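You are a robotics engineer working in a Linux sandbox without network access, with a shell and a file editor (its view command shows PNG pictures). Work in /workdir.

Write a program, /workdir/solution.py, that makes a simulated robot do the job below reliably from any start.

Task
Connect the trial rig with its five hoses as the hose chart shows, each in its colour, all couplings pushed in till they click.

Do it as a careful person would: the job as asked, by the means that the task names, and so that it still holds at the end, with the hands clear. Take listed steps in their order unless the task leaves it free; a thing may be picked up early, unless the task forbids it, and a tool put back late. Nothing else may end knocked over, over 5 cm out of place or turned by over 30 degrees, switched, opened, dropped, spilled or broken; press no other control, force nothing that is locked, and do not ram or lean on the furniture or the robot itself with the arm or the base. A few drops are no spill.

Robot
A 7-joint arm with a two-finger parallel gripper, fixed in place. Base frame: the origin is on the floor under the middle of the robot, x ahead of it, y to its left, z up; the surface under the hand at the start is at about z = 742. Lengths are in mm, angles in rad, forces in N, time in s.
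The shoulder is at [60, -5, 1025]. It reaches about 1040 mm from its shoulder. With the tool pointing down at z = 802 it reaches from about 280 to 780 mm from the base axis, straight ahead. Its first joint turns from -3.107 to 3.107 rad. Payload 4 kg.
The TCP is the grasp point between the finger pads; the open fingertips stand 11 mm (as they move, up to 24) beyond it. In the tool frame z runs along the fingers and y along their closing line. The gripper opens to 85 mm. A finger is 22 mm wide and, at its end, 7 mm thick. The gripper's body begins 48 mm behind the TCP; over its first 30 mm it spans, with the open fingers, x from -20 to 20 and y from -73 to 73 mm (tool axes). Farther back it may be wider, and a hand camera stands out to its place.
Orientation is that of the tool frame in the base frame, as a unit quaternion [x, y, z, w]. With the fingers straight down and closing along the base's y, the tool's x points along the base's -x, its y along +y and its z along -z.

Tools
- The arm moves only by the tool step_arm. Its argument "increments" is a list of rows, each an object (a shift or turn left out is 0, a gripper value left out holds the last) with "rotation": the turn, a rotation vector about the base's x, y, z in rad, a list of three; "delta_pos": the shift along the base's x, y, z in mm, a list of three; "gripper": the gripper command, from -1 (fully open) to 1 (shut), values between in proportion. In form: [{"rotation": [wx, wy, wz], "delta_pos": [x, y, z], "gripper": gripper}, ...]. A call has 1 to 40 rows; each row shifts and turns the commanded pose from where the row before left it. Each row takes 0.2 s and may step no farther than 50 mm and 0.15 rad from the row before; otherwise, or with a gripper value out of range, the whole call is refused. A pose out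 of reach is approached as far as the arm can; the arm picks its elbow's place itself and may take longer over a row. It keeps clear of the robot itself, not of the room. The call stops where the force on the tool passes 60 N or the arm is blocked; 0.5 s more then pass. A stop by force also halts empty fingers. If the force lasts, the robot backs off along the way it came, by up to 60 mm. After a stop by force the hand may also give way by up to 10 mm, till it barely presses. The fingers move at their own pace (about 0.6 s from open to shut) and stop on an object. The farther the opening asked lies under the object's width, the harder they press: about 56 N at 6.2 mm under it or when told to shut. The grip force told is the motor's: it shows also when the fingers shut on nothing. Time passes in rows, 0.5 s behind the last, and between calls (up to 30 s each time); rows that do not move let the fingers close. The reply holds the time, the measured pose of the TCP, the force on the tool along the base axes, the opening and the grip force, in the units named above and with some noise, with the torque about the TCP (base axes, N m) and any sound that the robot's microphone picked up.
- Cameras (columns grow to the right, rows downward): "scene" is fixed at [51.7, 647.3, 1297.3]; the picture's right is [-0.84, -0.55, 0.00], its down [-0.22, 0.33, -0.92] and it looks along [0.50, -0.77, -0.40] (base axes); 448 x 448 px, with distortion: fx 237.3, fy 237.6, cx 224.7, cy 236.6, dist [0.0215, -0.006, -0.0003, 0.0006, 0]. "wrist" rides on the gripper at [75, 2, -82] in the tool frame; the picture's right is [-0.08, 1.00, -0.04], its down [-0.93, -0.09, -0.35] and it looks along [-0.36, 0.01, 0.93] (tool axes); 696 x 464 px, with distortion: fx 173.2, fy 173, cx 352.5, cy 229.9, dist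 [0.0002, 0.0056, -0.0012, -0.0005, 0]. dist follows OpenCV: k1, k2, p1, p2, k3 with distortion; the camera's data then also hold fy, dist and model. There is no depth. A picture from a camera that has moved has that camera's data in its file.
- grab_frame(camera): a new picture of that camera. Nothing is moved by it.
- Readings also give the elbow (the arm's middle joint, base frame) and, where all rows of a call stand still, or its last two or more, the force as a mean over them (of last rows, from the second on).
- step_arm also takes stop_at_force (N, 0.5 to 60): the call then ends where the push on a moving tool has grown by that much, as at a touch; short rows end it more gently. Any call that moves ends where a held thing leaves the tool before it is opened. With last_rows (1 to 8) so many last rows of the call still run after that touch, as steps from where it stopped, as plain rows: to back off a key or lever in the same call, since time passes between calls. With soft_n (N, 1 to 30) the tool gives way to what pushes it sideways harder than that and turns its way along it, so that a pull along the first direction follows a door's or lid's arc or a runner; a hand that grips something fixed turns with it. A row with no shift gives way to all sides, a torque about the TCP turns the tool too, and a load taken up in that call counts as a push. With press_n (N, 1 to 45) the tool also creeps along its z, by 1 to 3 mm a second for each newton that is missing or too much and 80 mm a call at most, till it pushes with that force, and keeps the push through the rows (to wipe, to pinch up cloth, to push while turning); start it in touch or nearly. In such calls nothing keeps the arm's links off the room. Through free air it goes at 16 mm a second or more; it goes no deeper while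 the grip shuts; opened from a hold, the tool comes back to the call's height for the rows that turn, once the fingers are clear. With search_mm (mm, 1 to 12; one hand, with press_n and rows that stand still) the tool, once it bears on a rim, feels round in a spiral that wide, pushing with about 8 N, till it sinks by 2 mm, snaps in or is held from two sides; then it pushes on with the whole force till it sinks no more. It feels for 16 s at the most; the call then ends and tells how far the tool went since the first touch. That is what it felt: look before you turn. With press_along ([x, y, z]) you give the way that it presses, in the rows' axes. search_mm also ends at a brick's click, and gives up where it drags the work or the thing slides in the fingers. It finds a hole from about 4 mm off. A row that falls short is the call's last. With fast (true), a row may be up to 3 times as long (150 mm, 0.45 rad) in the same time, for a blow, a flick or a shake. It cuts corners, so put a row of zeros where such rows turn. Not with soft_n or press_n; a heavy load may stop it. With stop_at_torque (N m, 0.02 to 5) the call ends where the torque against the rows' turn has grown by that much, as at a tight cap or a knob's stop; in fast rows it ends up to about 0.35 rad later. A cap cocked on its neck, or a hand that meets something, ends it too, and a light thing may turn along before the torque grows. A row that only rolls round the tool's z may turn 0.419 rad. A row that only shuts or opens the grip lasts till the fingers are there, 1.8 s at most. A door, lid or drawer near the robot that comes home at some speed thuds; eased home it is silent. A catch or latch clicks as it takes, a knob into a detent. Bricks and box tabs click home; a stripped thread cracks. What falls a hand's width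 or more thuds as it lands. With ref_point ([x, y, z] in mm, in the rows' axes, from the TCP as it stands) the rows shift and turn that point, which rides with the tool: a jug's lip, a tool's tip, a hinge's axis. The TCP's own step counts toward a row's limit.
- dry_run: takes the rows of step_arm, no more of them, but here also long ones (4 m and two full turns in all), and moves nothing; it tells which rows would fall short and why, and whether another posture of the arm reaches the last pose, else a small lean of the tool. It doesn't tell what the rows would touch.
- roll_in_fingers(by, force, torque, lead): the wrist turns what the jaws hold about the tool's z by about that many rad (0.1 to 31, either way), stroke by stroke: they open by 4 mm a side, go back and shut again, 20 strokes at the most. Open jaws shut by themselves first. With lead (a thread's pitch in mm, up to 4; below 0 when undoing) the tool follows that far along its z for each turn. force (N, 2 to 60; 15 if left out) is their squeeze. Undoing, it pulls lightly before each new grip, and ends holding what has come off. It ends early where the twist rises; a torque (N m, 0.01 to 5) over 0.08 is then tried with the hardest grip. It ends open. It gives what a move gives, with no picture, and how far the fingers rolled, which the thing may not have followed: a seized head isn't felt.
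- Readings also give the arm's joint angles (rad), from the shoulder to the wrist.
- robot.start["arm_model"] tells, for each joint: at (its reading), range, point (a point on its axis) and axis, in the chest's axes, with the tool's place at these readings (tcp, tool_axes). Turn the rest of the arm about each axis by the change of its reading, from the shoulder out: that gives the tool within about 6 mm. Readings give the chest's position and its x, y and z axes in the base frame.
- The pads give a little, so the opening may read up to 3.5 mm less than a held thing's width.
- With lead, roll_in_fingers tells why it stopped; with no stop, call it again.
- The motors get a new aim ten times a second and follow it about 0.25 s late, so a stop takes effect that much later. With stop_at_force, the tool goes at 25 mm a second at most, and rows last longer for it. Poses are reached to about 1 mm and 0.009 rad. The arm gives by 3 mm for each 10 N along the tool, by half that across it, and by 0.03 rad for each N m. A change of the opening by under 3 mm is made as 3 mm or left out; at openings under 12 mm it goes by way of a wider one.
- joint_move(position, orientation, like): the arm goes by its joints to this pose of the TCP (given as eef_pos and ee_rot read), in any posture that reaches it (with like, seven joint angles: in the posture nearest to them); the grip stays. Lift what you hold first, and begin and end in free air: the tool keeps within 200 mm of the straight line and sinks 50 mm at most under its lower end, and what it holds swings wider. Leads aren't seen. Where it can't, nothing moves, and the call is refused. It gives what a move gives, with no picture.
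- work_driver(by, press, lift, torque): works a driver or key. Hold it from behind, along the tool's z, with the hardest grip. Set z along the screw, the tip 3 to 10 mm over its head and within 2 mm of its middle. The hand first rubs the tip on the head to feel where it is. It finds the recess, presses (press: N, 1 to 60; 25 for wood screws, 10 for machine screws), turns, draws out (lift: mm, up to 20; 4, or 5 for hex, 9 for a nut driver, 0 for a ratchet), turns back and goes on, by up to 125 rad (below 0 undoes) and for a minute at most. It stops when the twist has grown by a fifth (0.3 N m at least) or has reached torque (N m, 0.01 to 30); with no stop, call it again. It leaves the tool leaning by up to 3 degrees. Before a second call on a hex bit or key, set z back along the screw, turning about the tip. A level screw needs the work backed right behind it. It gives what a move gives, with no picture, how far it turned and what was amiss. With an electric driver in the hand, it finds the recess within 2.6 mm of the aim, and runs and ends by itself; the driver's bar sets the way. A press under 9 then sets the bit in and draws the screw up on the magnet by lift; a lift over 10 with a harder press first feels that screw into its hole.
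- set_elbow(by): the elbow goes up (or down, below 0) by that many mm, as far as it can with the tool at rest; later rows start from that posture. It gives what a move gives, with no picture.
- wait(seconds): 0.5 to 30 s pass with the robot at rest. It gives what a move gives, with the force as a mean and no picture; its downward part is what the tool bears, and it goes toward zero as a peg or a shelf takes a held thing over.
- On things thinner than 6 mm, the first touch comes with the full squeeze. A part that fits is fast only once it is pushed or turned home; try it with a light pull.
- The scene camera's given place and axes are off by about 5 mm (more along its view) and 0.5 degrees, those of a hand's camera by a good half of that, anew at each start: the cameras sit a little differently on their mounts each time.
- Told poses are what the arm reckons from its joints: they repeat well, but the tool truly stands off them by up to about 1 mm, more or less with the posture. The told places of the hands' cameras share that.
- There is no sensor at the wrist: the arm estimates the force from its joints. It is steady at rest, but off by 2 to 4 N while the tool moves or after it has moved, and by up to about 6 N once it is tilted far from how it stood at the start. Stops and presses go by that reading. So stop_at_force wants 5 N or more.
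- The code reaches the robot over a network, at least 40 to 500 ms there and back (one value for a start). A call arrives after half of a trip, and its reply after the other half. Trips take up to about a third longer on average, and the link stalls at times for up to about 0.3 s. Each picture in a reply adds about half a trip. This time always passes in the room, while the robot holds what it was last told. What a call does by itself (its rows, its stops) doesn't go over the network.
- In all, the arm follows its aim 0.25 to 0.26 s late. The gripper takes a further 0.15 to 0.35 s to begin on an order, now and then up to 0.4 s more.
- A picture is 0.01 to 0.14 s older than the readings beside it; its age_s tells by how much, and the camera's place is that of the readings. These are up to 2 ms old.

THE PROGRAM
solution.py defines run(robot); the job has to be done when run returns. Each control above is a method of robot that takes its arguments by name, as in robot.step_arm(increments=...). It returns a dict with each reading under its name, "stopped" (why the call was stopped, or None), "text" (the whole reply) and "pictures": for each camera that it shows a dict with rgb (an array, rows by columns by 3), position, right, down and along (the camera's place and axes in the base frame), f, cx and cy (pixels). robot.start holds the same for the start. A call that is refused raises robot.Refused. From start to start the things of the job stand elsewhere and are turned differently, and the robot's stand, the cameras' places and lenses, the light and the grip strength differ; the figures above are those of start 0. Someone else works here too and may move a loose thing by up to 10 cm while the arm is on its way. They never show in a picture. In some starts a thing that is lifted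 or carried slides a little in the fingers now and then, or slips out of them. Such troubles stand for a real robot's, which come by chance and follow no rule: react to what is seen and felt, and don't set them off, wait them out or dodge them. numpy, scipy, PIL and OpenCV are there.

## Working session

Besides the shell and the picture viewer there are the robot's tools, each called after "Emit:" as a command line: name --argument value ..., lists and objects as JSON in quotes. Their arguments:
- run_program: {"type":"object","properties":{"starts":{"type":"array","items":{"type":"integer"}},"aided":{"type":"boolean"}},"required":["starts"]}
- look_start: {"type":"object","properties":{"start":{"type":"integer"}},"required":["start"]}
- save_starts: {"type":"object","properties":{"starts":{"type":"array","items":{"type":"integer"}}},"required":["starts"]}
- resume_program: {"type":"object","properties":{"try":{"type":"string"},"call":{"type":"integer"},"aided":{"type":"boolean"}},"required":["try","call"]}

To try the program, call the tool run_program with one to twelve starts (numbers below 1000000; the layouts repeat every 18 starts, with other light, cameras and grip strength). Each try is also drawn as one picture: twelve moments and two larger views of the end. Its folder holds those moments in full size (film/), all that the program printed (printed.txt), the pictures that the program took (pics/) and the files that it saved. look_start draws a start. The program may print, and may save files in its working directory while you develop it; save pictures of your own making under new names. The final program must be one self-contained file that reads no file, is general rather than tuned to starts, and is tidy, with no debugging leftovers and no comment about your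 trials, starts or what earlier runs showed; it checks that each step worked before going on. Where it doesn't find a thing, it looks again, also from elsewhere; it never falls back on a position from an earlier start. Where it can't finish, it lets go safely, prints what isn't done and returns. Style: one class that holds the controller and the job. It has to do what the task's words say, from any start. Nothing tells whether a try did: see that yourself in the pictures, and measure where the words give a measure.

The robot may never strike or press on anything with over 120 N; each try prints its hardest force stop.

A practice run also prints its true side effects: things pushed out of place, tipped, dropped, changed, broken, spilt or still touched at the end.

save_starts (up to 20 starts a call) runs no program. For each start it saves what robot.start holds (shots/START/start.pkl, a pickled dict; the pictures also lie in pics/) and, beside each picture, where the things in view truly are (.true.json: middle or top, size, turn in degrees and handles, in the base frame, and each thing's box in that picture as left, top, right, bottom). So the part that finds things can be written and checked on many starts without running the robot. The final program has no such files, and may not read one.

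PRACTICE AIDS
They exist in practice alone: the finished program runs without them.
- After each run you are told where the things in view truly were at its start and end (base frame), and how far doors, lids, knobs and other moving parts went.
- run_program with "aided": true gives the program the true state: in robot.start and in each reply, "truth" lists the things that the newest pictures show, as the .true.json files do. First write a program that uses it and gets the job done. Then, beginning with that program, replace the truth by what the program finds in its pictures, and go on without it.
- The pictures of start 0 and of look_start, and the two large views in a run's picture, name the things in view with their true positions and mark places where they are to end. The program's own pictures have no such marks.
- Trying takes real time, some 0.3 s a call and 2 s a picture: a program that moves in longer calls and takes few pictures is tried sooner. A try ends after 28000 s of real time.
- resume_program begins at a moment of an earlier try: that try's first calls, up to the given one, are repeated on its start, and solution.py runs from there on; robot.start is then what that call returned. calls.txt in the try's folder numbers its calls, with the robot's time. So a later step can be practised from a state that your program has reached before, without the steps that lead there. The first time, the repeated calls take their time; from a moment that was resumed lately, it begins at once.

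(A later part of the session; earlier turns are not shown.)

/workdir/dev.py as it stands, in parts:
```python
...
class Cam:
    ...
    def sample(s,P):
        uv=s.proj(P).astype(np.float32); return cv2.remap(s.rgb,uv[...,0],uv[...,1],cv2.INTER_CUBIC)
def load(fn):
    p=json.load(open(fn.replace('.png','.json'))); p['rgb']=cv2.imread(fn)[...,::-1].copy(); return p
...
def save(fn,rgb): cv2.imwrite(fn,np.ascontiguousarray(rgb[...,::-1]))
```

View /workdir/v/a.png

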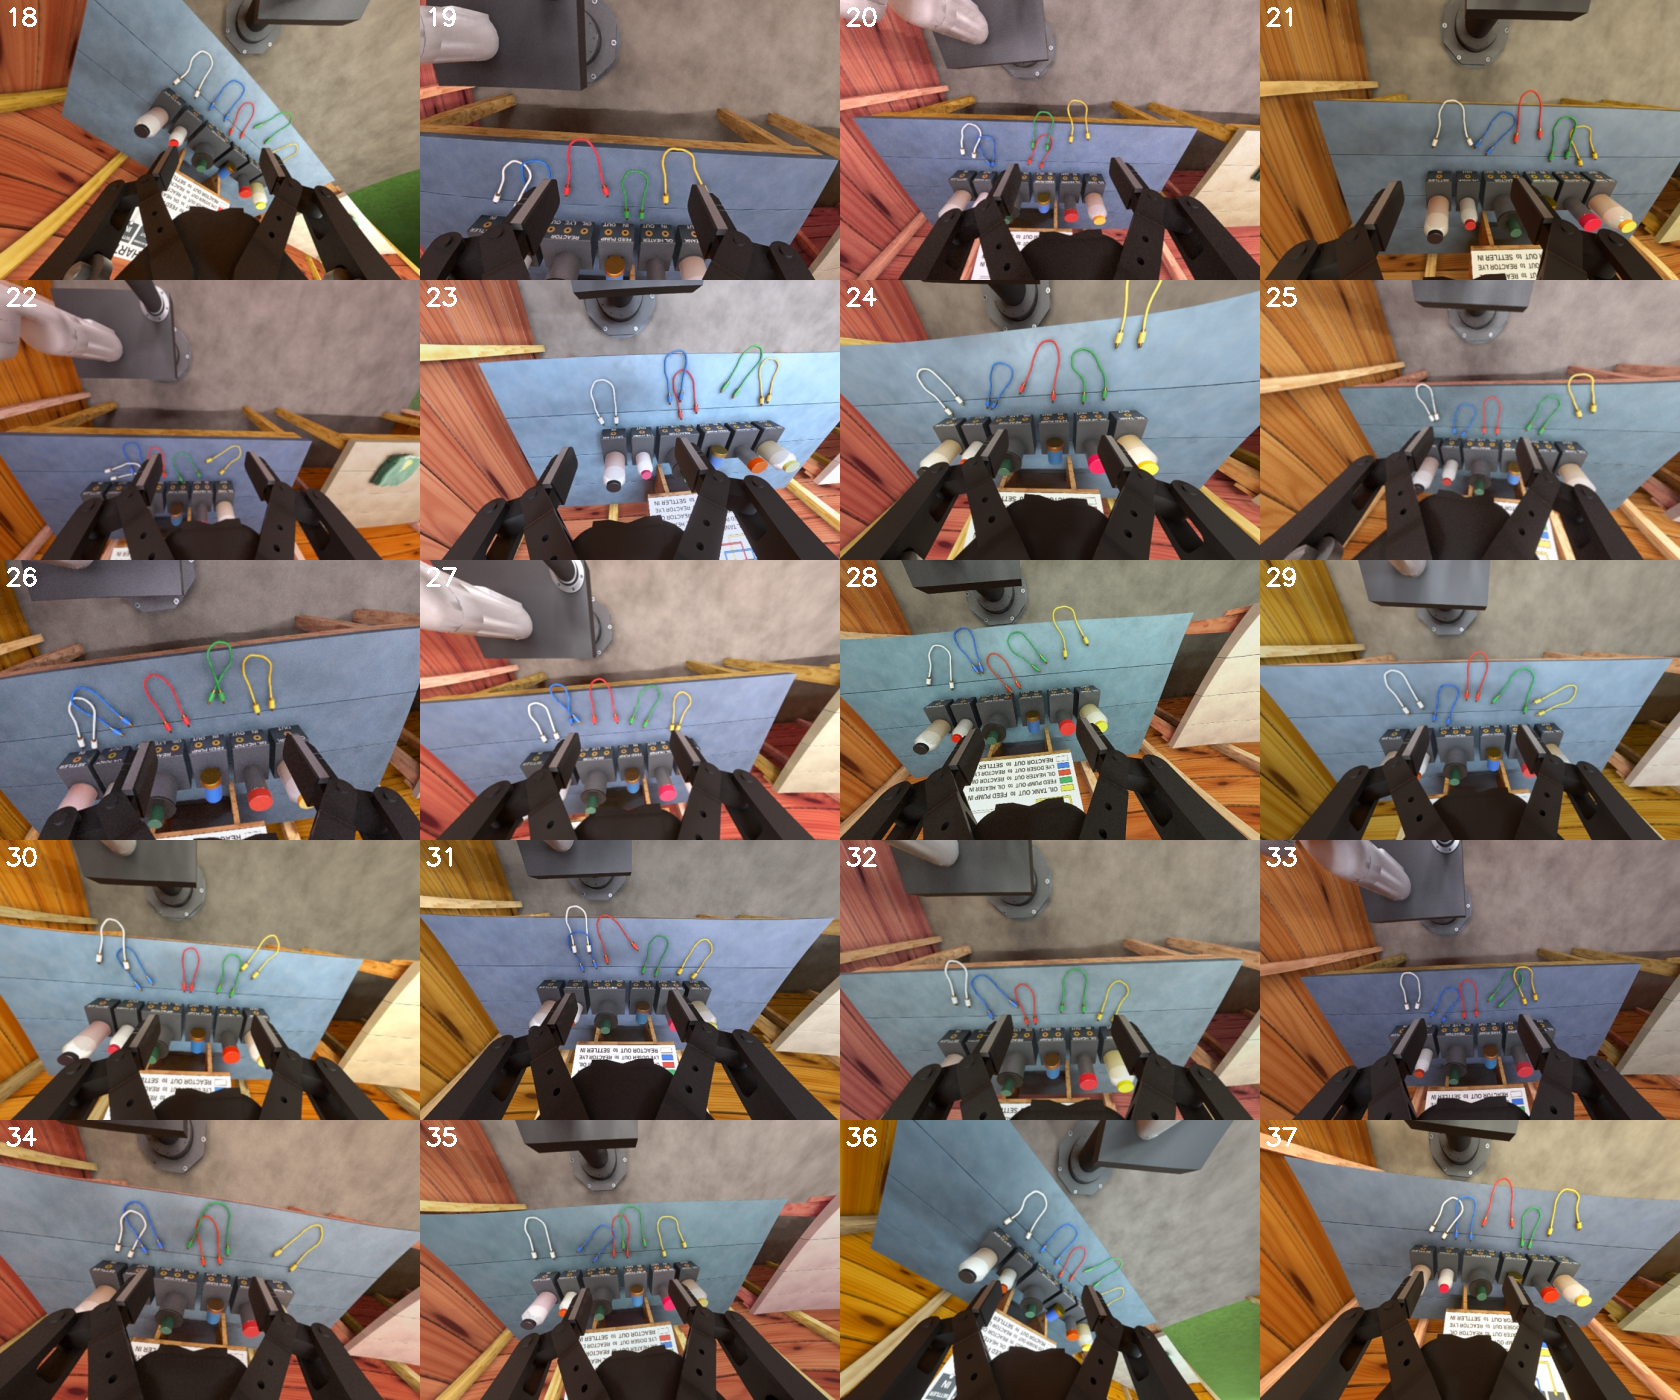

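```bash
cd /workdir; python3 -c "
from dev import *
ims=[]
for i,c,cam in [(8,(419,290,756),'wrist'),(26,(419,290,756),'wrist'),(9,(395,115,748),'wrist'),(27,(395,115,748),'wrist'),(9,(395,115,748),'scene'),(27,(395,115,748),'scene')]:
    d=pickle.load(open(f'shots/{i}/start.pkl','rb')); C=Cam(d['pictures'][cam])
    xs,ys=np.meshgrid(np.arange(c[0]-200,c[0]+60,1/3),np.arange(c[1]+70,c[1]-70,-1/3))
    ims.append(C.sample(np.stack([xs,ys,xs*0+c[2]],-1)))
save('v/a.png',np.vstack([np.hstack(ims[k*2:k*2+2]) for k in range(3)]))
"
```

```text
(no output)
```

View /workdir/v/a.png

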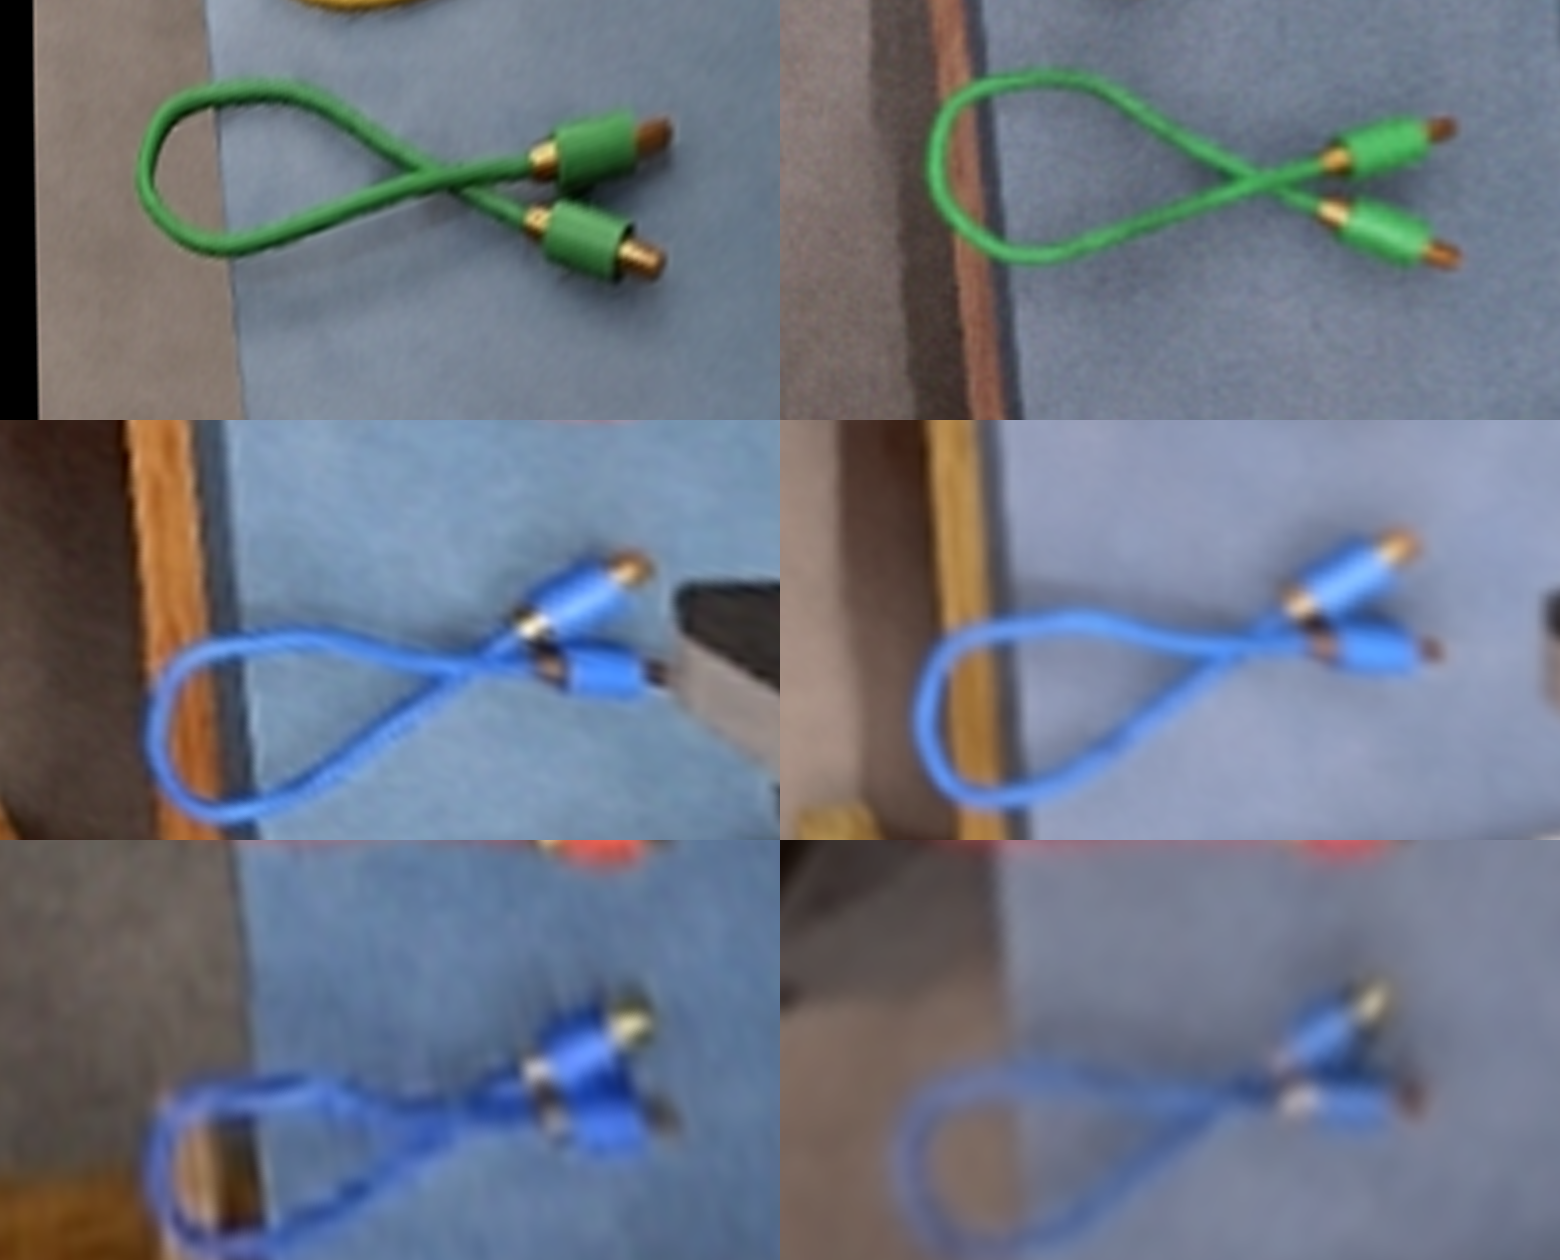

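```bash
cd /workdir; cat > solution.py <<'EOF'
import numpy as np, pickle, time
from scipy.spatial.transform import Rotation as Rot

def tool(yaw, pitch):
    base = np.diag([-1.0, 1, -1])
    return (Rot.from_euler('z', yaw) * Rot.from_euler('y', -pitch)).as_matrix() @ base

def run(robot):
    st = {'r': robot.start}
    def show(tag):
        r = st['r']
        print(tag, ' | '.join(l for l in r['text'].split('\n') if not l.startswith(('chest', 'elbow', 'joints allow', 'ee_rot'))))
    def move(p, R, g=None, v=30, tag='move', **kw):
        r = st['r']
        p0 = np.array(r['eef_pos']); R0 = Rot.from_quat(r['ee_rot'])
        dp = np.array(p) - p0; dr = (Rot.from_matrix(R) * R0.inv()).as_rotvec()
        n = int(max(1, np.ceil(np.linalg.norm(dp) / v), np.ceil(np.linalg.norm(dr) / 0.12)))
        rows = [{'delta_pos': list(dp / n), 'rotation': list(dr / n)} for _ in range(n)]
        if g is not None: rows[0]['gripper'] = 1 - 2 * g / 85
        if tag == 'dry': print(robot.dry_run(increments=rows))
        st['r'] = robot.step_arm(increments=rows, **kw)
        show(tag + str(np.round(p, 1)))
    def grip(g):
        st['r'] = robot.step_arm(increments=[{'gripper': 1 - 2 * g / 85}]); show('grip')
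    out = []
    def snap():
        r = robot.grab_frame(camera='wrist')
        out.append((st['r'], r))
        return r['truth']
    PY = [545, 454, 403.5, 331.5, 280.5, 207.5, 157, 106, 16, -94]
    pitch = 0.3
    for col, ports in [('yellow', (0, 3))]:
        for k, port in enumerate(ports):
            move([470, 450, 900], tool(0, 0.1), 32)
            cs = [t for t in snap() if t['name'] == col + ' coupling']
            print(cs)
            cs = [t for t in cs if t['centre'][2] < 765]
            t = max(cs, key=lambda t: t['centre'][1])
            yaw = np.radians(t['yaw'] + 90); d = np.array([np.cos(yaw), np.sin(yaw), 0])
            R = tool(yaw, pitch)
            g = np.array(t['centre']) - 4 * d
            p = g - R[:, 2] * 19
            move(p + [0, 0, 40], R); snap()
            move(p, R, v=10, stop_at_force=8); snap()
            grip(0); snap()
            move(p + [0, 0, 35], R, v=10); print([t for t in snap() if t['name'].startswith(col)])
            R = tool(0, pitch); d = np.array([1.0, 0, 0])
            q = np.array([572, PY[port], 773]) - 27 * d - R[:, 2] * 19
            move(q - 20 * d, R, v=15); print([t for t in snap() if t['name'].startswith(col)])
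            move(q + 3 * d, R, v=3, stop_at_force=6); print([t for t in snap() if t['name'].startswith(col)])
            st['r'] = robot.step_arm(increments=[{}] * 5, press_n=30, search_mm=6, press_along=list(d)); show('search')
            print([t for t in snap() if t['name'].startswith(col)])
            grip(30)
            move(np.array(st['r']['eef_pos']) - R[:, 2] * 50, R, v=10); print([t for t in snap() if t['name'].startswith(col)])
    move([470, 450, 900], tool(0, 0.1), 32, tag='dry'); snap()
    pickle.dump(out, open('out.pkl', 'wb'))
EOF
```

```text
(no output)
```

Emit:
run_program --starts '[1]' --aided true

```text
start 1: the program ran to its end; ended at 65 s after 41 calls; force stops 0; side effects: none; picture: runs/004_start1/film.png
truly, at the start (base frame, mm): yellow hose middle [354.0, 472.0, 741.0]; yellow coupling middle [426.0, 560.0, 745.0], turned -57.0 degrees; yellow coupling middle [462.0, 447.0, 745.0], turned -83.0 degrees; green hose middle [432.0, 353.0, 741.0]; green coupling middle [530.0, 378.0, 745.0], turned -90.0 degrees; green coupling middle [524.0, 340.0, 745.0], turned -79.0 degrees; red hose middle [347.0, 211.0, 741.0]; red coupling middle [440.0, 273.0, 745.0], turned -73.0 degrees; red coupling middle [444.0, 157.0, 745.0], turned -103.0 degrees; blue hose middle [412.0, 75.0, 743.0]; blue coupling middle [511.0, 106.0, 745.0], turned -89.0 degrees; blue coupling middle [505.0, 38.0, 745.0], turned -94.0 degrees; white hose middle [418.0, 13.0, 743.0]; white coupling middle [515.0, -6.0, 746.0], turned -119.0 degrees; white coupling middle [488.0, -62.0, 745.0], turned -120.0 degrees
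truly, at the end (base frame, mm): yellow hose middle [486.0, 442.0, 766.0]; yellow coupling middle [568.0, 550.0, 775.0], turned -90.0 degrees; yellow coupling middle [565.0, 331.0, 775.0], turned -92.0 degrees; green hose middle [432.0, 353.0, 741.0]; green coupling middle [530.0, 378.0, 745.0], turned -90.0 degrees; green coupling middle [524.0, 340.0, 745.0], turned -79.0 degrees; red hose middle [347.0, 211.0, 741.0]; red coupling middle [440.0, 273.0, 745.0], turned -73.0 degrees; red coupling middle [444.0, 157.0, 745.0], turned -103.0 degrees; blue hose middle [412.0, 75.0, 743.0]; blue coupling middle [511.0, 106.0, 745.0], turned -89.0 degrees; white hose middle [418.0, 13.0, 743.0]
g', 'centre': [568.0, 550.0, 775.0], 'size': [16.0, 16.0, 46.0], 'yaw': -90.0, 'tilt': 90, 'foot_top_z': [767.0, 783.0]}, {'name': 'yellow coupling', 'centre': [565.0, 331.0, 775.0], 'size': [16.0, 16.0, 46.0], 'yaw': -92.0, 'tilt': 89, 'foot_top_z': [765.0, 786.0]}]
{'stopped': None, 'text': 'every row is in reach', 'every row is in reach': '', 'truth': [{'name': 'yellow hose', 'centre': [486.0, 442.0, 766.0], 'corners': [[547.0, 550.0, 775.0], [468.0, 504.0, 763.0], [500.0, 352.0, 769.0], [543.0, 332.0, 776.0]], 'top_z': 776.0}, {'name': 'yellow coupling', 'centre': [568.0, 550.0, 775.0], 'size': [16.0, 16.0, 46.0], 'yaw': -90.0, 'tilt': 90, 'foot_top_z': [767.0, 783.0]}, {'name': 'yellow coupling', 'centre': [565.0, 331.0, 775.0], 'size': [16.0, 16.0, 46.0], 'yaw': -92.0, 'tilt': 89, 'foot_top_z': [765.0, 786.0]}, {'name': 'green hose', 'centre': [432.0, 353.0, 741.0], 'corners': [[388.0, 381.0, 740.0], [374.0, 333.0, 740.0], [503.0, 336.0, 745.0], [508.0, 378.0, 745.0]], 'top_z': 745.0}, {'name': 'green coupling', 'centre': [530.0, 378.0, 745.0], 'size': [16.0, 16.0, 46.0], 'yaw':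 -90.0, 'tilt': 90, 'foot_top_z': [737.0, 753.0]}, {'name': 'green coupling', 'centre': [524.0, 340.0, 745.0], 'size': [16.0, 16.0, 46.0], 'yaw': -79.0, 'tilt': 90, 'foot_top_z': [737.0, 753.0]}, {'name': 'red hose', 'centre': [347.0, 211.0, 741.0], 'corners': [[419.0, 266.0, 745.0], [288.0, 224.0, 740.0], [297.0, 182.0, 740.0], [423.0, 162.0, 745.0]], 'top_z': 745.0}, {'name': 'red coupling', 'centre': [440.0, 273.0, 745.0], 'size': [16.0, 16.0, 46.0], 'yaw': -73.0, 'tilt': 90, 'foot_top_z': [737.0, 753.0]}, {'name': 'red coupling', 'centre': [444.0, 157.0, 745.0], 'size': [16.0, 16.0, 46.0], 'yaw': -103.0, 'tilt': 90, 'foot_top_z': [737.0, 753.0]}, {'name': 'blue hose', 'centre': [412.0, 75.0, 743.0], 'corners': [[360.0, 105.0, 742.0], [364.0, 47.0, 747.0], [484.0, 39.0, 745.0], [489.0, 105.0, 745.0]], 'top_z': 747.0}, {'name': 'blue coupling', 'centre': [511.0, 106.0, 745.0], 'size': [16.0, 16.0, 46.0], 'yaw': -89.0, 'tilt': 90, 'foot_top_z': [736.0, 754.0]}, {'name': 'white hose', 'centre': [418.0, 13.0, 743.0], 'corners': [[391.0, 62.0, 743.0], [360.0, 22.0, 740.0], [469.0, -51.0, 745.0], [496.0, 5.0, 747.0]], 'top_z': 747.0}], 'pictures': {}}
dry[470 450 900] time_s: 64.0 | eef_pos: [470.0, 449.8, 899.6] | wrist_force: [0.1, -3.3, -0.3] | ft_torque: [0.52, 0.06, 0.03] | opening: 32.8 | gripper_force: 0.0 | joint angles: [0.805, 0.785, -0.129, 1.169, 0.187, 1.133, 2.171]
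```

```bash
cd /workdir; d=$(ls -d runs/* | tail -1); echo $d; cut -c1-520 $d/printed.txt | sed -e "s/'size': \[16.0, 16.0, 46.0\], //g; s/'name': //g; s/ | ft_torque: [^|]*|/ |/"
```

```text
runs/004_start1
move[470 450 900] time_s: 3.2 | eef_pos: [470.6, 450.4, 899.3] | wrist_force: [1.1, -1.4, 0.4] | opening: 31.6 | gripper_force: 0.0 | joint angles: [0.85, 0.785, -0.037, 1.161, 0.115, 1.136, 2.22]
[{'yellow coupling', 'centre': [426.0, 560.0, 745.0], 'yaw': -57.0, 'tilt': 90, 'foot_top_z': [737.0, 753.0]}, {'yellow coupling', 'centre': [462.0, 447.0, 745.0], 'yaw': -83.0, 'tilt': 90, 'foot_top_z': [737.0, 753.0]}]
move[417.9 554.8 803.2] time_s: 5.6 | eef_pos: [417.8, 554.4, 803.2] | wrist_force: [2.3, -2.3, 0.4] | opening: 31.6 | gripper_force: 0.0 | joint angles: [1.014, 0.895, -0.084, 1.326, 0.319, 0.677, 2.433]
move[417.9 554.8 763.2] time_s: 8.5 | eef_pos: [417.2, 554.8, 763.8] | wrist_force: [0.3, -2.3, 2.4] | opening: 31.6 | gripper_force: 0.0 | joint angles: [1.03, 0.953, -0.063, 1.349, 0.346, 0.595, 2.396]
grip time_s: 10.3 | eef_pos: [417.4, 554.7, 763.8] | wrist_force: [0.4, -2.2, 2.3] | mean force: [0.45, -2.13, 2.33] | opening: 16.4 | gripper_force: 24.8 | joint angles: [1.028, 0.953, -0.063, 1.349, 0.346, 0.595, 2.396]
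move[417.9 554.8 798.2] time_s: 12.5 | eef_pos: [417.7, 554.6, 798.3] | wrist_force: [2.0, -0.8, 0.6] | opening: 16.0 | gripper_force: 24.8 | joint angles: [1.018, 0.902, -0.075, 1.328, 0.314, 0.668, 2.436]
[{'yellow hose', 'centre': [354.0, 475.0, 753.0], 'corners': [[408.0, 548.0, 779.0], [304.0, 490.0, 756.0], [312.0, 435.0, 741.0], [440.0, 444.0, 745.0]], 'top_z': 779.0}, {'yellow coupling', 'centre': [426.0, 560.0, 779.0], 'yaw': -57.0, 'tilt': 90, 'foot_top_z': [771.0, 787.0]}, {'yellow coupling', 'centre': [462.0, 446.0, 745.0], 'yaw': -86.0, 'tilt': 90, 'foot_top_z': [735.0, 755.0]}]
move[519.4 545.  791.2] time_s: 15.3 | eef_pos: [518.8, 545.1, 790.2] | wrist_force: [0.9, -1.6, 0.8] | opening: 16.0 | gripper_force: 25.1 | joint angles: [1.009, 1.091, 0.084, 0.916, 0.213, 0.979, 2.061]
[{'yellow hose', 'centre': [418.0, 522.0, 751.0], 'corners': [[383.0, 561.0, 751.0], [358.0, 517.0, 741.0], [467.0, 450.0, 745.0], [507.0, 545.0, 772.0]], 'top_z': 772.0}, {'yellow coupling', 'centre': [529.0, 545.0, 772.0], 'yaw': -90.0, 'tilt': 90, 'foot_top_z': [764.0, 780.0]}, {'yellow coupling', 'centre': [486.0, 439.0, 745.0], 'yaw': -120.0, 'tilt': 90, 'foot_top_z': [736.0, 755.0]}]
move[542.4 545.  791.2] time_s: 18.2 | eef_pos: [543.0, 545.7, 791.8] | wrist_force: [-0.3, -1.2, -0.4] | opening: 16.0 | gripper_force: 24.7 | joint angles: [0.972, 1.129, 0.072, 0.824, 0.209, 1.026, 2.101]
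[{'yellow hose', 'centre': [438.0, 526.0, 751.0], 'corners': [[408.0, 567.0, 752.0], [378.0, 527.0, 741.0], [477.0, 447.0, 745.0], [531.0, 545.0, 773.0]], 'top_z': 773.0}, {'yellow coupling', 'centre': [553.0, 545.0, 773.0], 'yaw': -90.0, 'tilt': 90, 'foot_top_z': [764.0, 781.0]}, {'yellow coupling', 'centre': [494.0, 433.0, 745.0], 'yaw': -127.0, 'tilt': 90, 'foot_top_z': [735.0, 755.0]}]
search time_s: 28.6 | eef_pos: [562.9, 550.9, 796.1] | wrist_force: [-1.2, -1.5, 0.8] | mean force: [-10.33, -3.08, 1.23] | opening: 16.0 | gripper_force: 24.9 | joint angles: [0.878, 1.395, -0.009, 0.162, 0.129, 1.531, 2.248] | the tool went since the first touch: [17.5, 5.6, 3.9] | heard: snap | stopped in row 5: it sank and bears again, or is held from two sides; the commanded pose is now the measured one
[{'yellow hose', 'centre': [452.0, 531.0, 753.0], 'corners': [[424.0, 575.0, 754.0], [392.0, 536.0, 742.0], [483.0, 446.0, 745.0], [546.0, 550.0, 776.0]], 'top_z': 776.0}, {'yellow coupling', 'centre': [568.0, 550.0, 775.0], 'yaw': -91.0, 'tilt': 89, 'foot_top_z': [767.0, 784.0]}, {'yellow coupling', 'centre': [499.0, 431.0, 745.0], 'yaw': -134.0, 'tilt': 90, 'foot_top_z': [735.0, 755.0]}]
grip time_s: 30.5 | eef_pos: [563.7, 551.1, 796.0] | wrist_force: [-0.2, -1.7, -0.1] | mean force: [-1.58, -2.17, 0.78] | opening: 30.0 | gripper_force: 0.0 | joint angles: [0.878, 1.417, -0.009, 0.112, 0.129, 1.562, 2.253]
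move[548.9 551.1 843.8] time_s: 32.5 | eef_pos: [548.1, 550.6, 844.0] | wrist_force: [0.6, -1.2, -1.6] | opening: 30.0 | gripper_force: 0.1 | joint angles: [0.96, 1.093, 0.047, 0.731, 0.22, 1.147, 2.124]
[{'yellow hose', 'centre': [452.0, 531.0, 753.0], 'corners': [[424.0, 575.0, 754.0], [392.0, 536.0, 742.0], [483.0, 446.0, 745.0], [546.0, 550.0, 776.0]], 'top_z': 776.0}, {'yellow coupling', 'centre': [568.0, 550.0, 775.0], 'yaw': -91.0, 'tilt': 89, 'foot_top_z': [767.0, 784.0]}, {'yellow coupling', 'centre': [499.0, 431.0, 745.0], 'yaw': -134.0, 'tilt': 90, 'foot_top_z': [735.0, 755.0]}]
move[470 450 900] time_s: 35.0 | eef_pos: [470.4, 450.0, 900.4] | wrist_force: [1.0, -0.6, 1.0] | opening: 32.8 | gripper_force: 0.0 | joint angles: [0.831, 0.78, -0.072, 1.173, 0.138, 1.124, 2.204]
[{'yellow coupling', 'centre': [568.0, 550.0, 775.0], 'yaw': -91.0, 'tilt': 89, 'foot_top_z': [767.0, 784.0]}, {'yellow coupling', 'centre': [499.0, 431.0, 745.0], 'yaw': -134.0, 'tilt': 90, 'foot_top_z': [735.0, 755.0]}]
move[492.1 437.7 803.2] time_s: 37.7 | eef_pos: [491.7, 437.8, 802.4] | wrist_force: [-0.3, -2.3, 1.1] | opening: 32.8 | gripper_force: 0.0 | joint angles: [1.049, 0.99, 0.243, 1.121, 0.11, 1.084, 1.412]
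move[492.1 437.7 763.2] time_s: 40.5 | eef_pos: [492.2, 437.9, 762.9] | wrist_force: [-0.2, -2.7, -0.3] | opening: 32.8 | gripper_force: 0.0 | joint angles: [1.044, 1.047, 0.232, 1.136, 0.112, 1.016, 1.395]
grip time_s: 42.6 | eef_pos: [492.4, 438.0, 763.4] | wrist_force: [0.0, -2.8, 0.4] | mean force: [-0.08, -2.81, 0.11] | opening: 16.0 | gripper_force: 25.1 | joint angles: [1.044, 1.045, 0.234, 1.136, 0.112, 1.014, 1.395]
move[492.1 437.7 798.2] time_s: 44.7 | eef_pos: [491.2, 436.6, 798.0] | wrist_force: [0.7, -2.8, -0.9] | opening: 16.0 | gripper_force: 24.5 | joint angles: [1.054, 0.986, 0.255, 1.147, 0.096, 1.051, 1.417]
[{'yellow hose', 'centre': [451.0, 530.0, 766.0], 'corners': [[429.0, 575.0, 761.0], [392.0, 533.0, 756.0], [483.0, 446.0, 780.0], [546.0, 550.0, 776.0]], 'top_z': 780.0}, {'yellow coupling', 'centre': [568.0, 550.0, 775.0], 'yaw': -91.0, 'tilt': 89, 'foot_top_z': [767.0, 784.0]}, {'yellow coupling', 'centre': [499.0, 431.0, 780.0], 'yaw': -134.0, 'tilt': 90, 'foot_top_z': [770.0, 789.0]}]
move[519.4 331.5 791.2] time_s: 47.6 | eef_pos: [519.9, 332.9, 791.5] | wrist_force: [0.7, -1.7, 0.6] | opening: 16.0 | gripper_force: 24.7 | joint angles: [0.759, 0.77, 0.038, 1.67, 0.375, 0.504, 2.094]
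[{'yellow hose', 'centre': [470.0, 448.0, 764.0], 'corners': [[464.0, 510.0, 763.0], [467.0, 355.0, 766.0], [509.0, 332.0, 773.0], [547.0, 550.0, 776.0]], 'top_z': 776.0}, {'yellow coupling', 'centre': [568.0, 550.0, 775.0], 'yaw': -90.0, 'tilt': 90, 'foot_top_z': [767.0, 784.0]}, {'yellow coupling', 'centre': [530.0, 333.0, 773.0], 'yaw': -90.0, 'tilt': 90, 'foot_top_z': [763.0, 783.0]}]
move[542.4 331.5 791.2] time_s: 50.5 | eef_pos: [542.1, 330.9, 790.2] | wrist_force: [-0.2, -1.6, -0.8] | opening: 16.0 | gripper_force: 24.4 | joint angles: [0.719, 0.798, 0.031, 1.602, 0.337, 0.539, 2.168]
[{'yellow hose', 'centre': [481.0, 443.0, 764.0], 'corners': [[467.0, 505.0, 763.0], [488.0, 352.0, 765.0], [530.0, 330.0, 772.0], [547.0, 550.0, 775.0]], 'top_z': 775.0}, {'yellow coupling', 'centre': [568.0, 550.0, 775.0], 'yaw': -90.0, 'tilt': 90, 'foot_top_z': [767.0, 783.0]}, {'yellow coupling', 'centre': [552.0, 331.0, 772.0], 'yaw': -90.0, 'tilt': 90, 'foot_top_z': [762.0, 782.0]}]
search time_s: 57.2 | eef_pos: [556.4, 331.4, 795.1] | wrist_force: [-1.1, -1.4, -0.6] | mean force: [-9.35, -2.09, 1.21] | opening: 16.0 | gripper_force: 24.8 | joint angles: [0.639, 0.838, -0.051, 1.464, 0.305, 0.702, 2.246] | the tool went since the first touch: [14.2, 0.4, 4.3] | heard: snap | stopped in row 5: it sank and bears again, or is held from two sides; the commanded pose is now the measured one
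[{'yellow hose', 'centre': [486.0, 442.0, 767.0], 'corners': [[547.0, 550.0, 775.0], [469.0, 503.0, 764.0], [500.0, 351.0, 771.0], [543.0, 331.0, 777.0]], 'top_z': 777.0}, {'yellow coupling', 'centre': [568.0, 550.0, 775.0], 'yaw': -90.0, 'tilt': 90, 'foot_top_z': [767.0, 783.0]}, {'yellow coupling', 'centre': [565.0, 331.0, 776.0], 'yaw': -91.0, 'tilt': 87, 'foot_top_z': [765.0, 787.0]}]
grip time_s: 59.1 | eef_pos: [556.5, 331.5, 795.2] | wrist_force: [1.0, -1.7, 0.0] | mean force: [0.3, -1.72, -0.01] | opening: 30.0 | gripper_force: 0.0 | joint angles: [0.641, 0.838, -0.049, 1.464, 0.305, 0.703, 2.246]
move[541.7 331.5 843. ] time_s: 61.1 | eef_pos: [541.7, 331.0, 843.1] | wrist_force: [0.9, -0.4, -0.6] | opening: 30.0 | gripper_force: 0.0 | joint angles: [0.688, 0.71, -0.023, 1.571, 0.347, 0.661, 2.182]
[{'yellow hose', 'centre': [486.0, 442.0, 766.0], 'corners': [[547.0, 550.0, 775.0], [468.0, 504.0, 763.0], [500.0, 352.0, 769.0], [543.0, 332.0, 776.0]], 'top_z': 776.0}, {'yellow coupling', 'centre': [568.0, 550.0, 775.0], 'yaw': -90.0, 'tilt': 90, 'foot_top_z': [767.0, 783.0]}, {'yellow coupling', 'centre': [565.0, 331.0, 775.0], 'yaw': -92.0, 'tilt': 89, 'foot_top_z': [765.0, 786.0]}]
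{'stopped': None, 'text': 'every row is in reach', 'every row is in reach': '', 'truth': [{'yellow hose', 'centre': [486.0, 442.0, 766.0], 'corners': [[547.0, 550.0, 775.0], [468.0, 504.0, 763.0], [500.0, 352.0, 769.0], [543.0, 332.0, 776.0]], 'top_z': 776.0}, {'yellow coupling', 'centre': [568.0, 550.0, 775.0], 'yaw': -90.0, 'tilt': 90, 'foot_top_z': [767.0, 783.0]}, {'yellow coupling', 'centre': [565.0, 331.0, 775.0], 'yaw': -92.0, 't
dry[470 450 900] time_s: 64.0 | eef_pos: [470.0, 449.8, 899.6] | wrist_force: [0.1, -3.3, -0.3] | opening: 32.8 | gripper_force: 0.0 | joint angles: [0.805, 0.785, -0.129, 1.169, 0.187, 1.133, 2.171]
```

```bash
cd /workdir; cat >> dev.py <<'EOF'
def sheet(ims,cols,fn='v/a.png',scale=1.0,labels=None):
    ims=[cv2.resize(np.ascontiguousarray(m),None,fx=scale,fy=scale,interpolation=cv2.INTER_AREA if scale<1 else cv2.INTER_CUBIC) for m in ims]
    H=max(m.shape[0] for m in ims);W=max(m.shape[1] for m in ims)
    rows=(len(ims)+cols-1)//cols; out=np.zeros((rows*H,cols*W,3),np.uint8)
    for i,m in enumerate(ims):
        if m.ndim==2: m=np.dstack([m]*3)
        m=np.ascontiguousarray(m); cv2.putText(m,str(labels[i] if labels else i),(4,16),0,0.5,(255,255,0),1)
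        out[i//cols*H:i//cols*H+m.shape[0],i%cols*W:i%cols*W+m.shape[1]]=m
    save(fn,out)
EOF
python3 -c "
from dev import *
o=pickle.load(open('runs/004_start1/out.pkl','rb'))
print({k:v for k,v in o[7][0].items() if k not in('truth','text')})
sheet([o[i][1]['pictures']['wrist']['rgb'] for i in [1,4,5,7,8,18]],2)
"
```

```text
{'stopped': 'stopped in row 5: it sank and bears again, or is held from two sides; the commanded pose is now the measured one', 'time_s': 28.6, 'eef_pos': [562.9, 550.9, 796.1], 'ee_rot': [0.006, 0.998, -0.018, 0.064], 'wrist_force': [-1.2, -1.5, 0.8], 'mean force': [-10.33, -3.08, 1.23], 'ft_torque': [-0.08, 0.06, -0.01], 'opening': 16.0, 'gripper_force': 24.9, 'joint angles': [0.878, 1.395, -0.009, 0.162, 0.129, 1.531, 2.248], 'elbow': [329.0, 314.9, 1099.1], "joints allow a turn about the tool's z of": [5.236, -0.698], 'the tool went since the first touch': [17.5, 5.6, 3.9], 'chest position': [0.0, -0.0, 1024.7], 'chest axes': [[1.0, -0.0001, 0.0], [0.0001, 1.0, 0.0], [0.0, 0.0, 1.0]], 'heard': 'snap', 'stopped in row 5': 'it sank and bears again, or is held from two sides; the commanded pose is now the measured one', 'pictures': {}}
```

View /workdir/v/a.png

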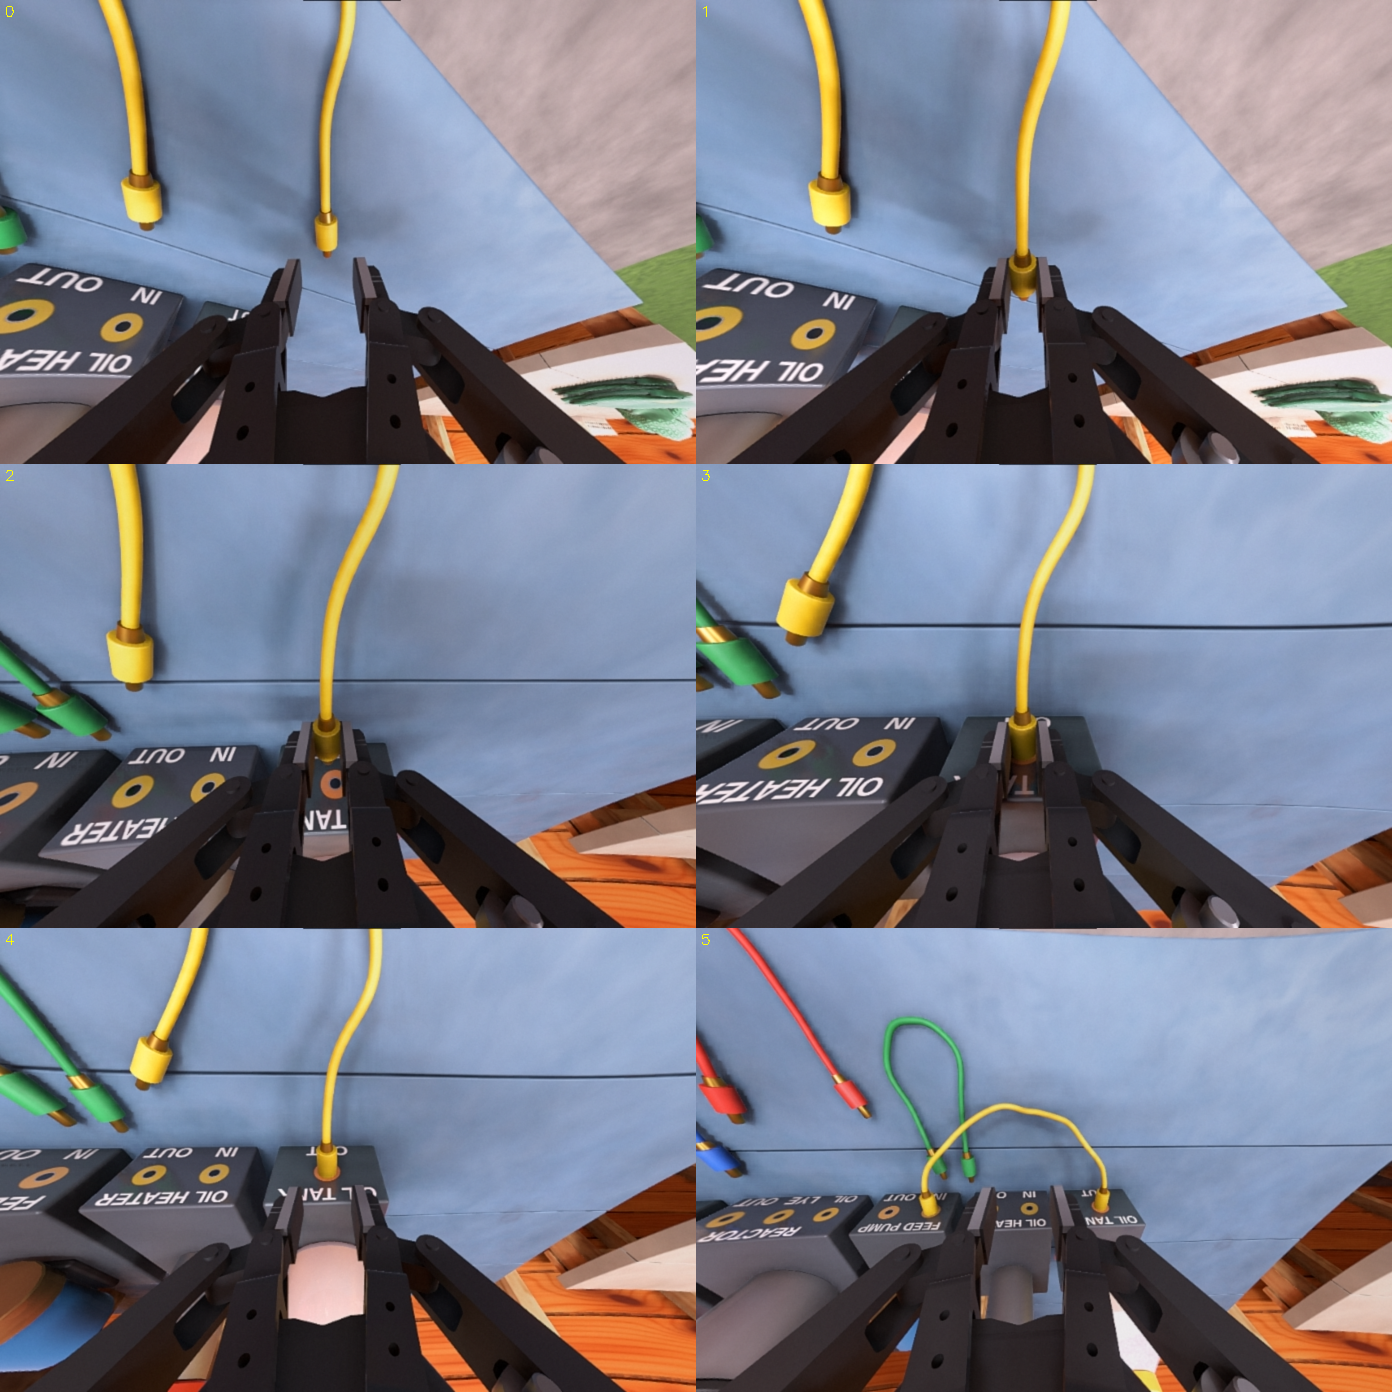

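```bash
cd /workdir; python3 -c "
import pickle
o=pickle.load(open('runs/004_start1/out.pkl','rb'))
for a,b in o: print(a['ee_rot'],end=' ')
"; python3 - <<'EOF'
s=open('/workdir/solution.py').read()
head=s[:s.index("    PY = [545")]
head=head.replace("show(tag + str(np.round(p, 1)))","print(tag, np.round(p), st['r']['stopped'], st['r'].get('heard'), st['r']['wrist_force'], st['r']['opening'], st['r']['gripper_force'])")
body='''
    def look(col):
        r = robot.grab_frame(camera='scene'); w = robot.grab_frame(camera='wrist')
        out.append((st['r'], r, w))
        print('   ', [(t['centre'], t.get('yaw'), t.get('tilt'), t.get('corners')) for t in r['truth'] if t['name'].startswith(col)])
        return r['truth']
    pitch = 0.3
    col = 'yellow'
    move([420, 480, 900], tool(0, 0.1), 30)
    cs = [t for t in look(col) if t['name'] == col + ' coupling']
    t = max(cs, key=lambda t: t['centre'][1])
    yaw = np.radians(t['yaw'] + 90); d = np.array([np.cos(yaw), np.sin(yaw), 0])
    R = tool(yaw, pitch)
    p = np.array(t['centre']) - 4 * d - R[:, 2] * 19
    move(p + [0, 0, 40], R)
    move(p, R, v=10, stop_at_force=8)
    grip(0)
    R = tool(0, pitch)
    for h in [60, 120, 180, 240, 300]:
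        move(p + [0, 0, h], R, v=15); look(col)
    for dx, h in [(60, 300), (60, 200), (60, 120), (60, 35), (60, 1)]:
        move(p + [dx, 0, h], R, v=15); look(col)
    grip(30)
    move(p + [60, 0, 100], R, v=15); look(col)
    pickle.dump(out, open('out.pkl', 'wb'))
'''
open('/workdir/exp_head.py','w').write(head)
open('/workdir/solution.py','w').write(head+body)
EOF
```

```text
[0.0, 0.999, -0.002, 0.05] [-0.28, 0.948, 0.044, 0.142] [-0.282, 0.948, 0.043, 0.145] [-0.282, 0.948, 0.043, 0.145] [-0.281, 0.948, 0.044, 0.141] [-0.001, 0.989, -0.002, 0.149] [-0.001, 0.989, -0.001, 0.149] [0.006, 0.998, -0.018, 0.064] [0.002, 0.989, 0.0, 0.15] [0.0, 0.999, 0.004, 0.051] [0.37, 0.917, -0.058, 0.138] [0.368, 0.918, -0.059, 0.138] [0.369, 0.917, -0.058, 0.138] [0.37, 0.917, -0.053, 0.138] [0.0, 0.988, -0.001, 0.152] [0.001, 0.989, -0.002, 0.148] [0.002, 0.994, -0.013, 0.111] [0.0, 0.989, -0.002, 0.149] [0.001, 0.999, 0.002, 0.051] 
```

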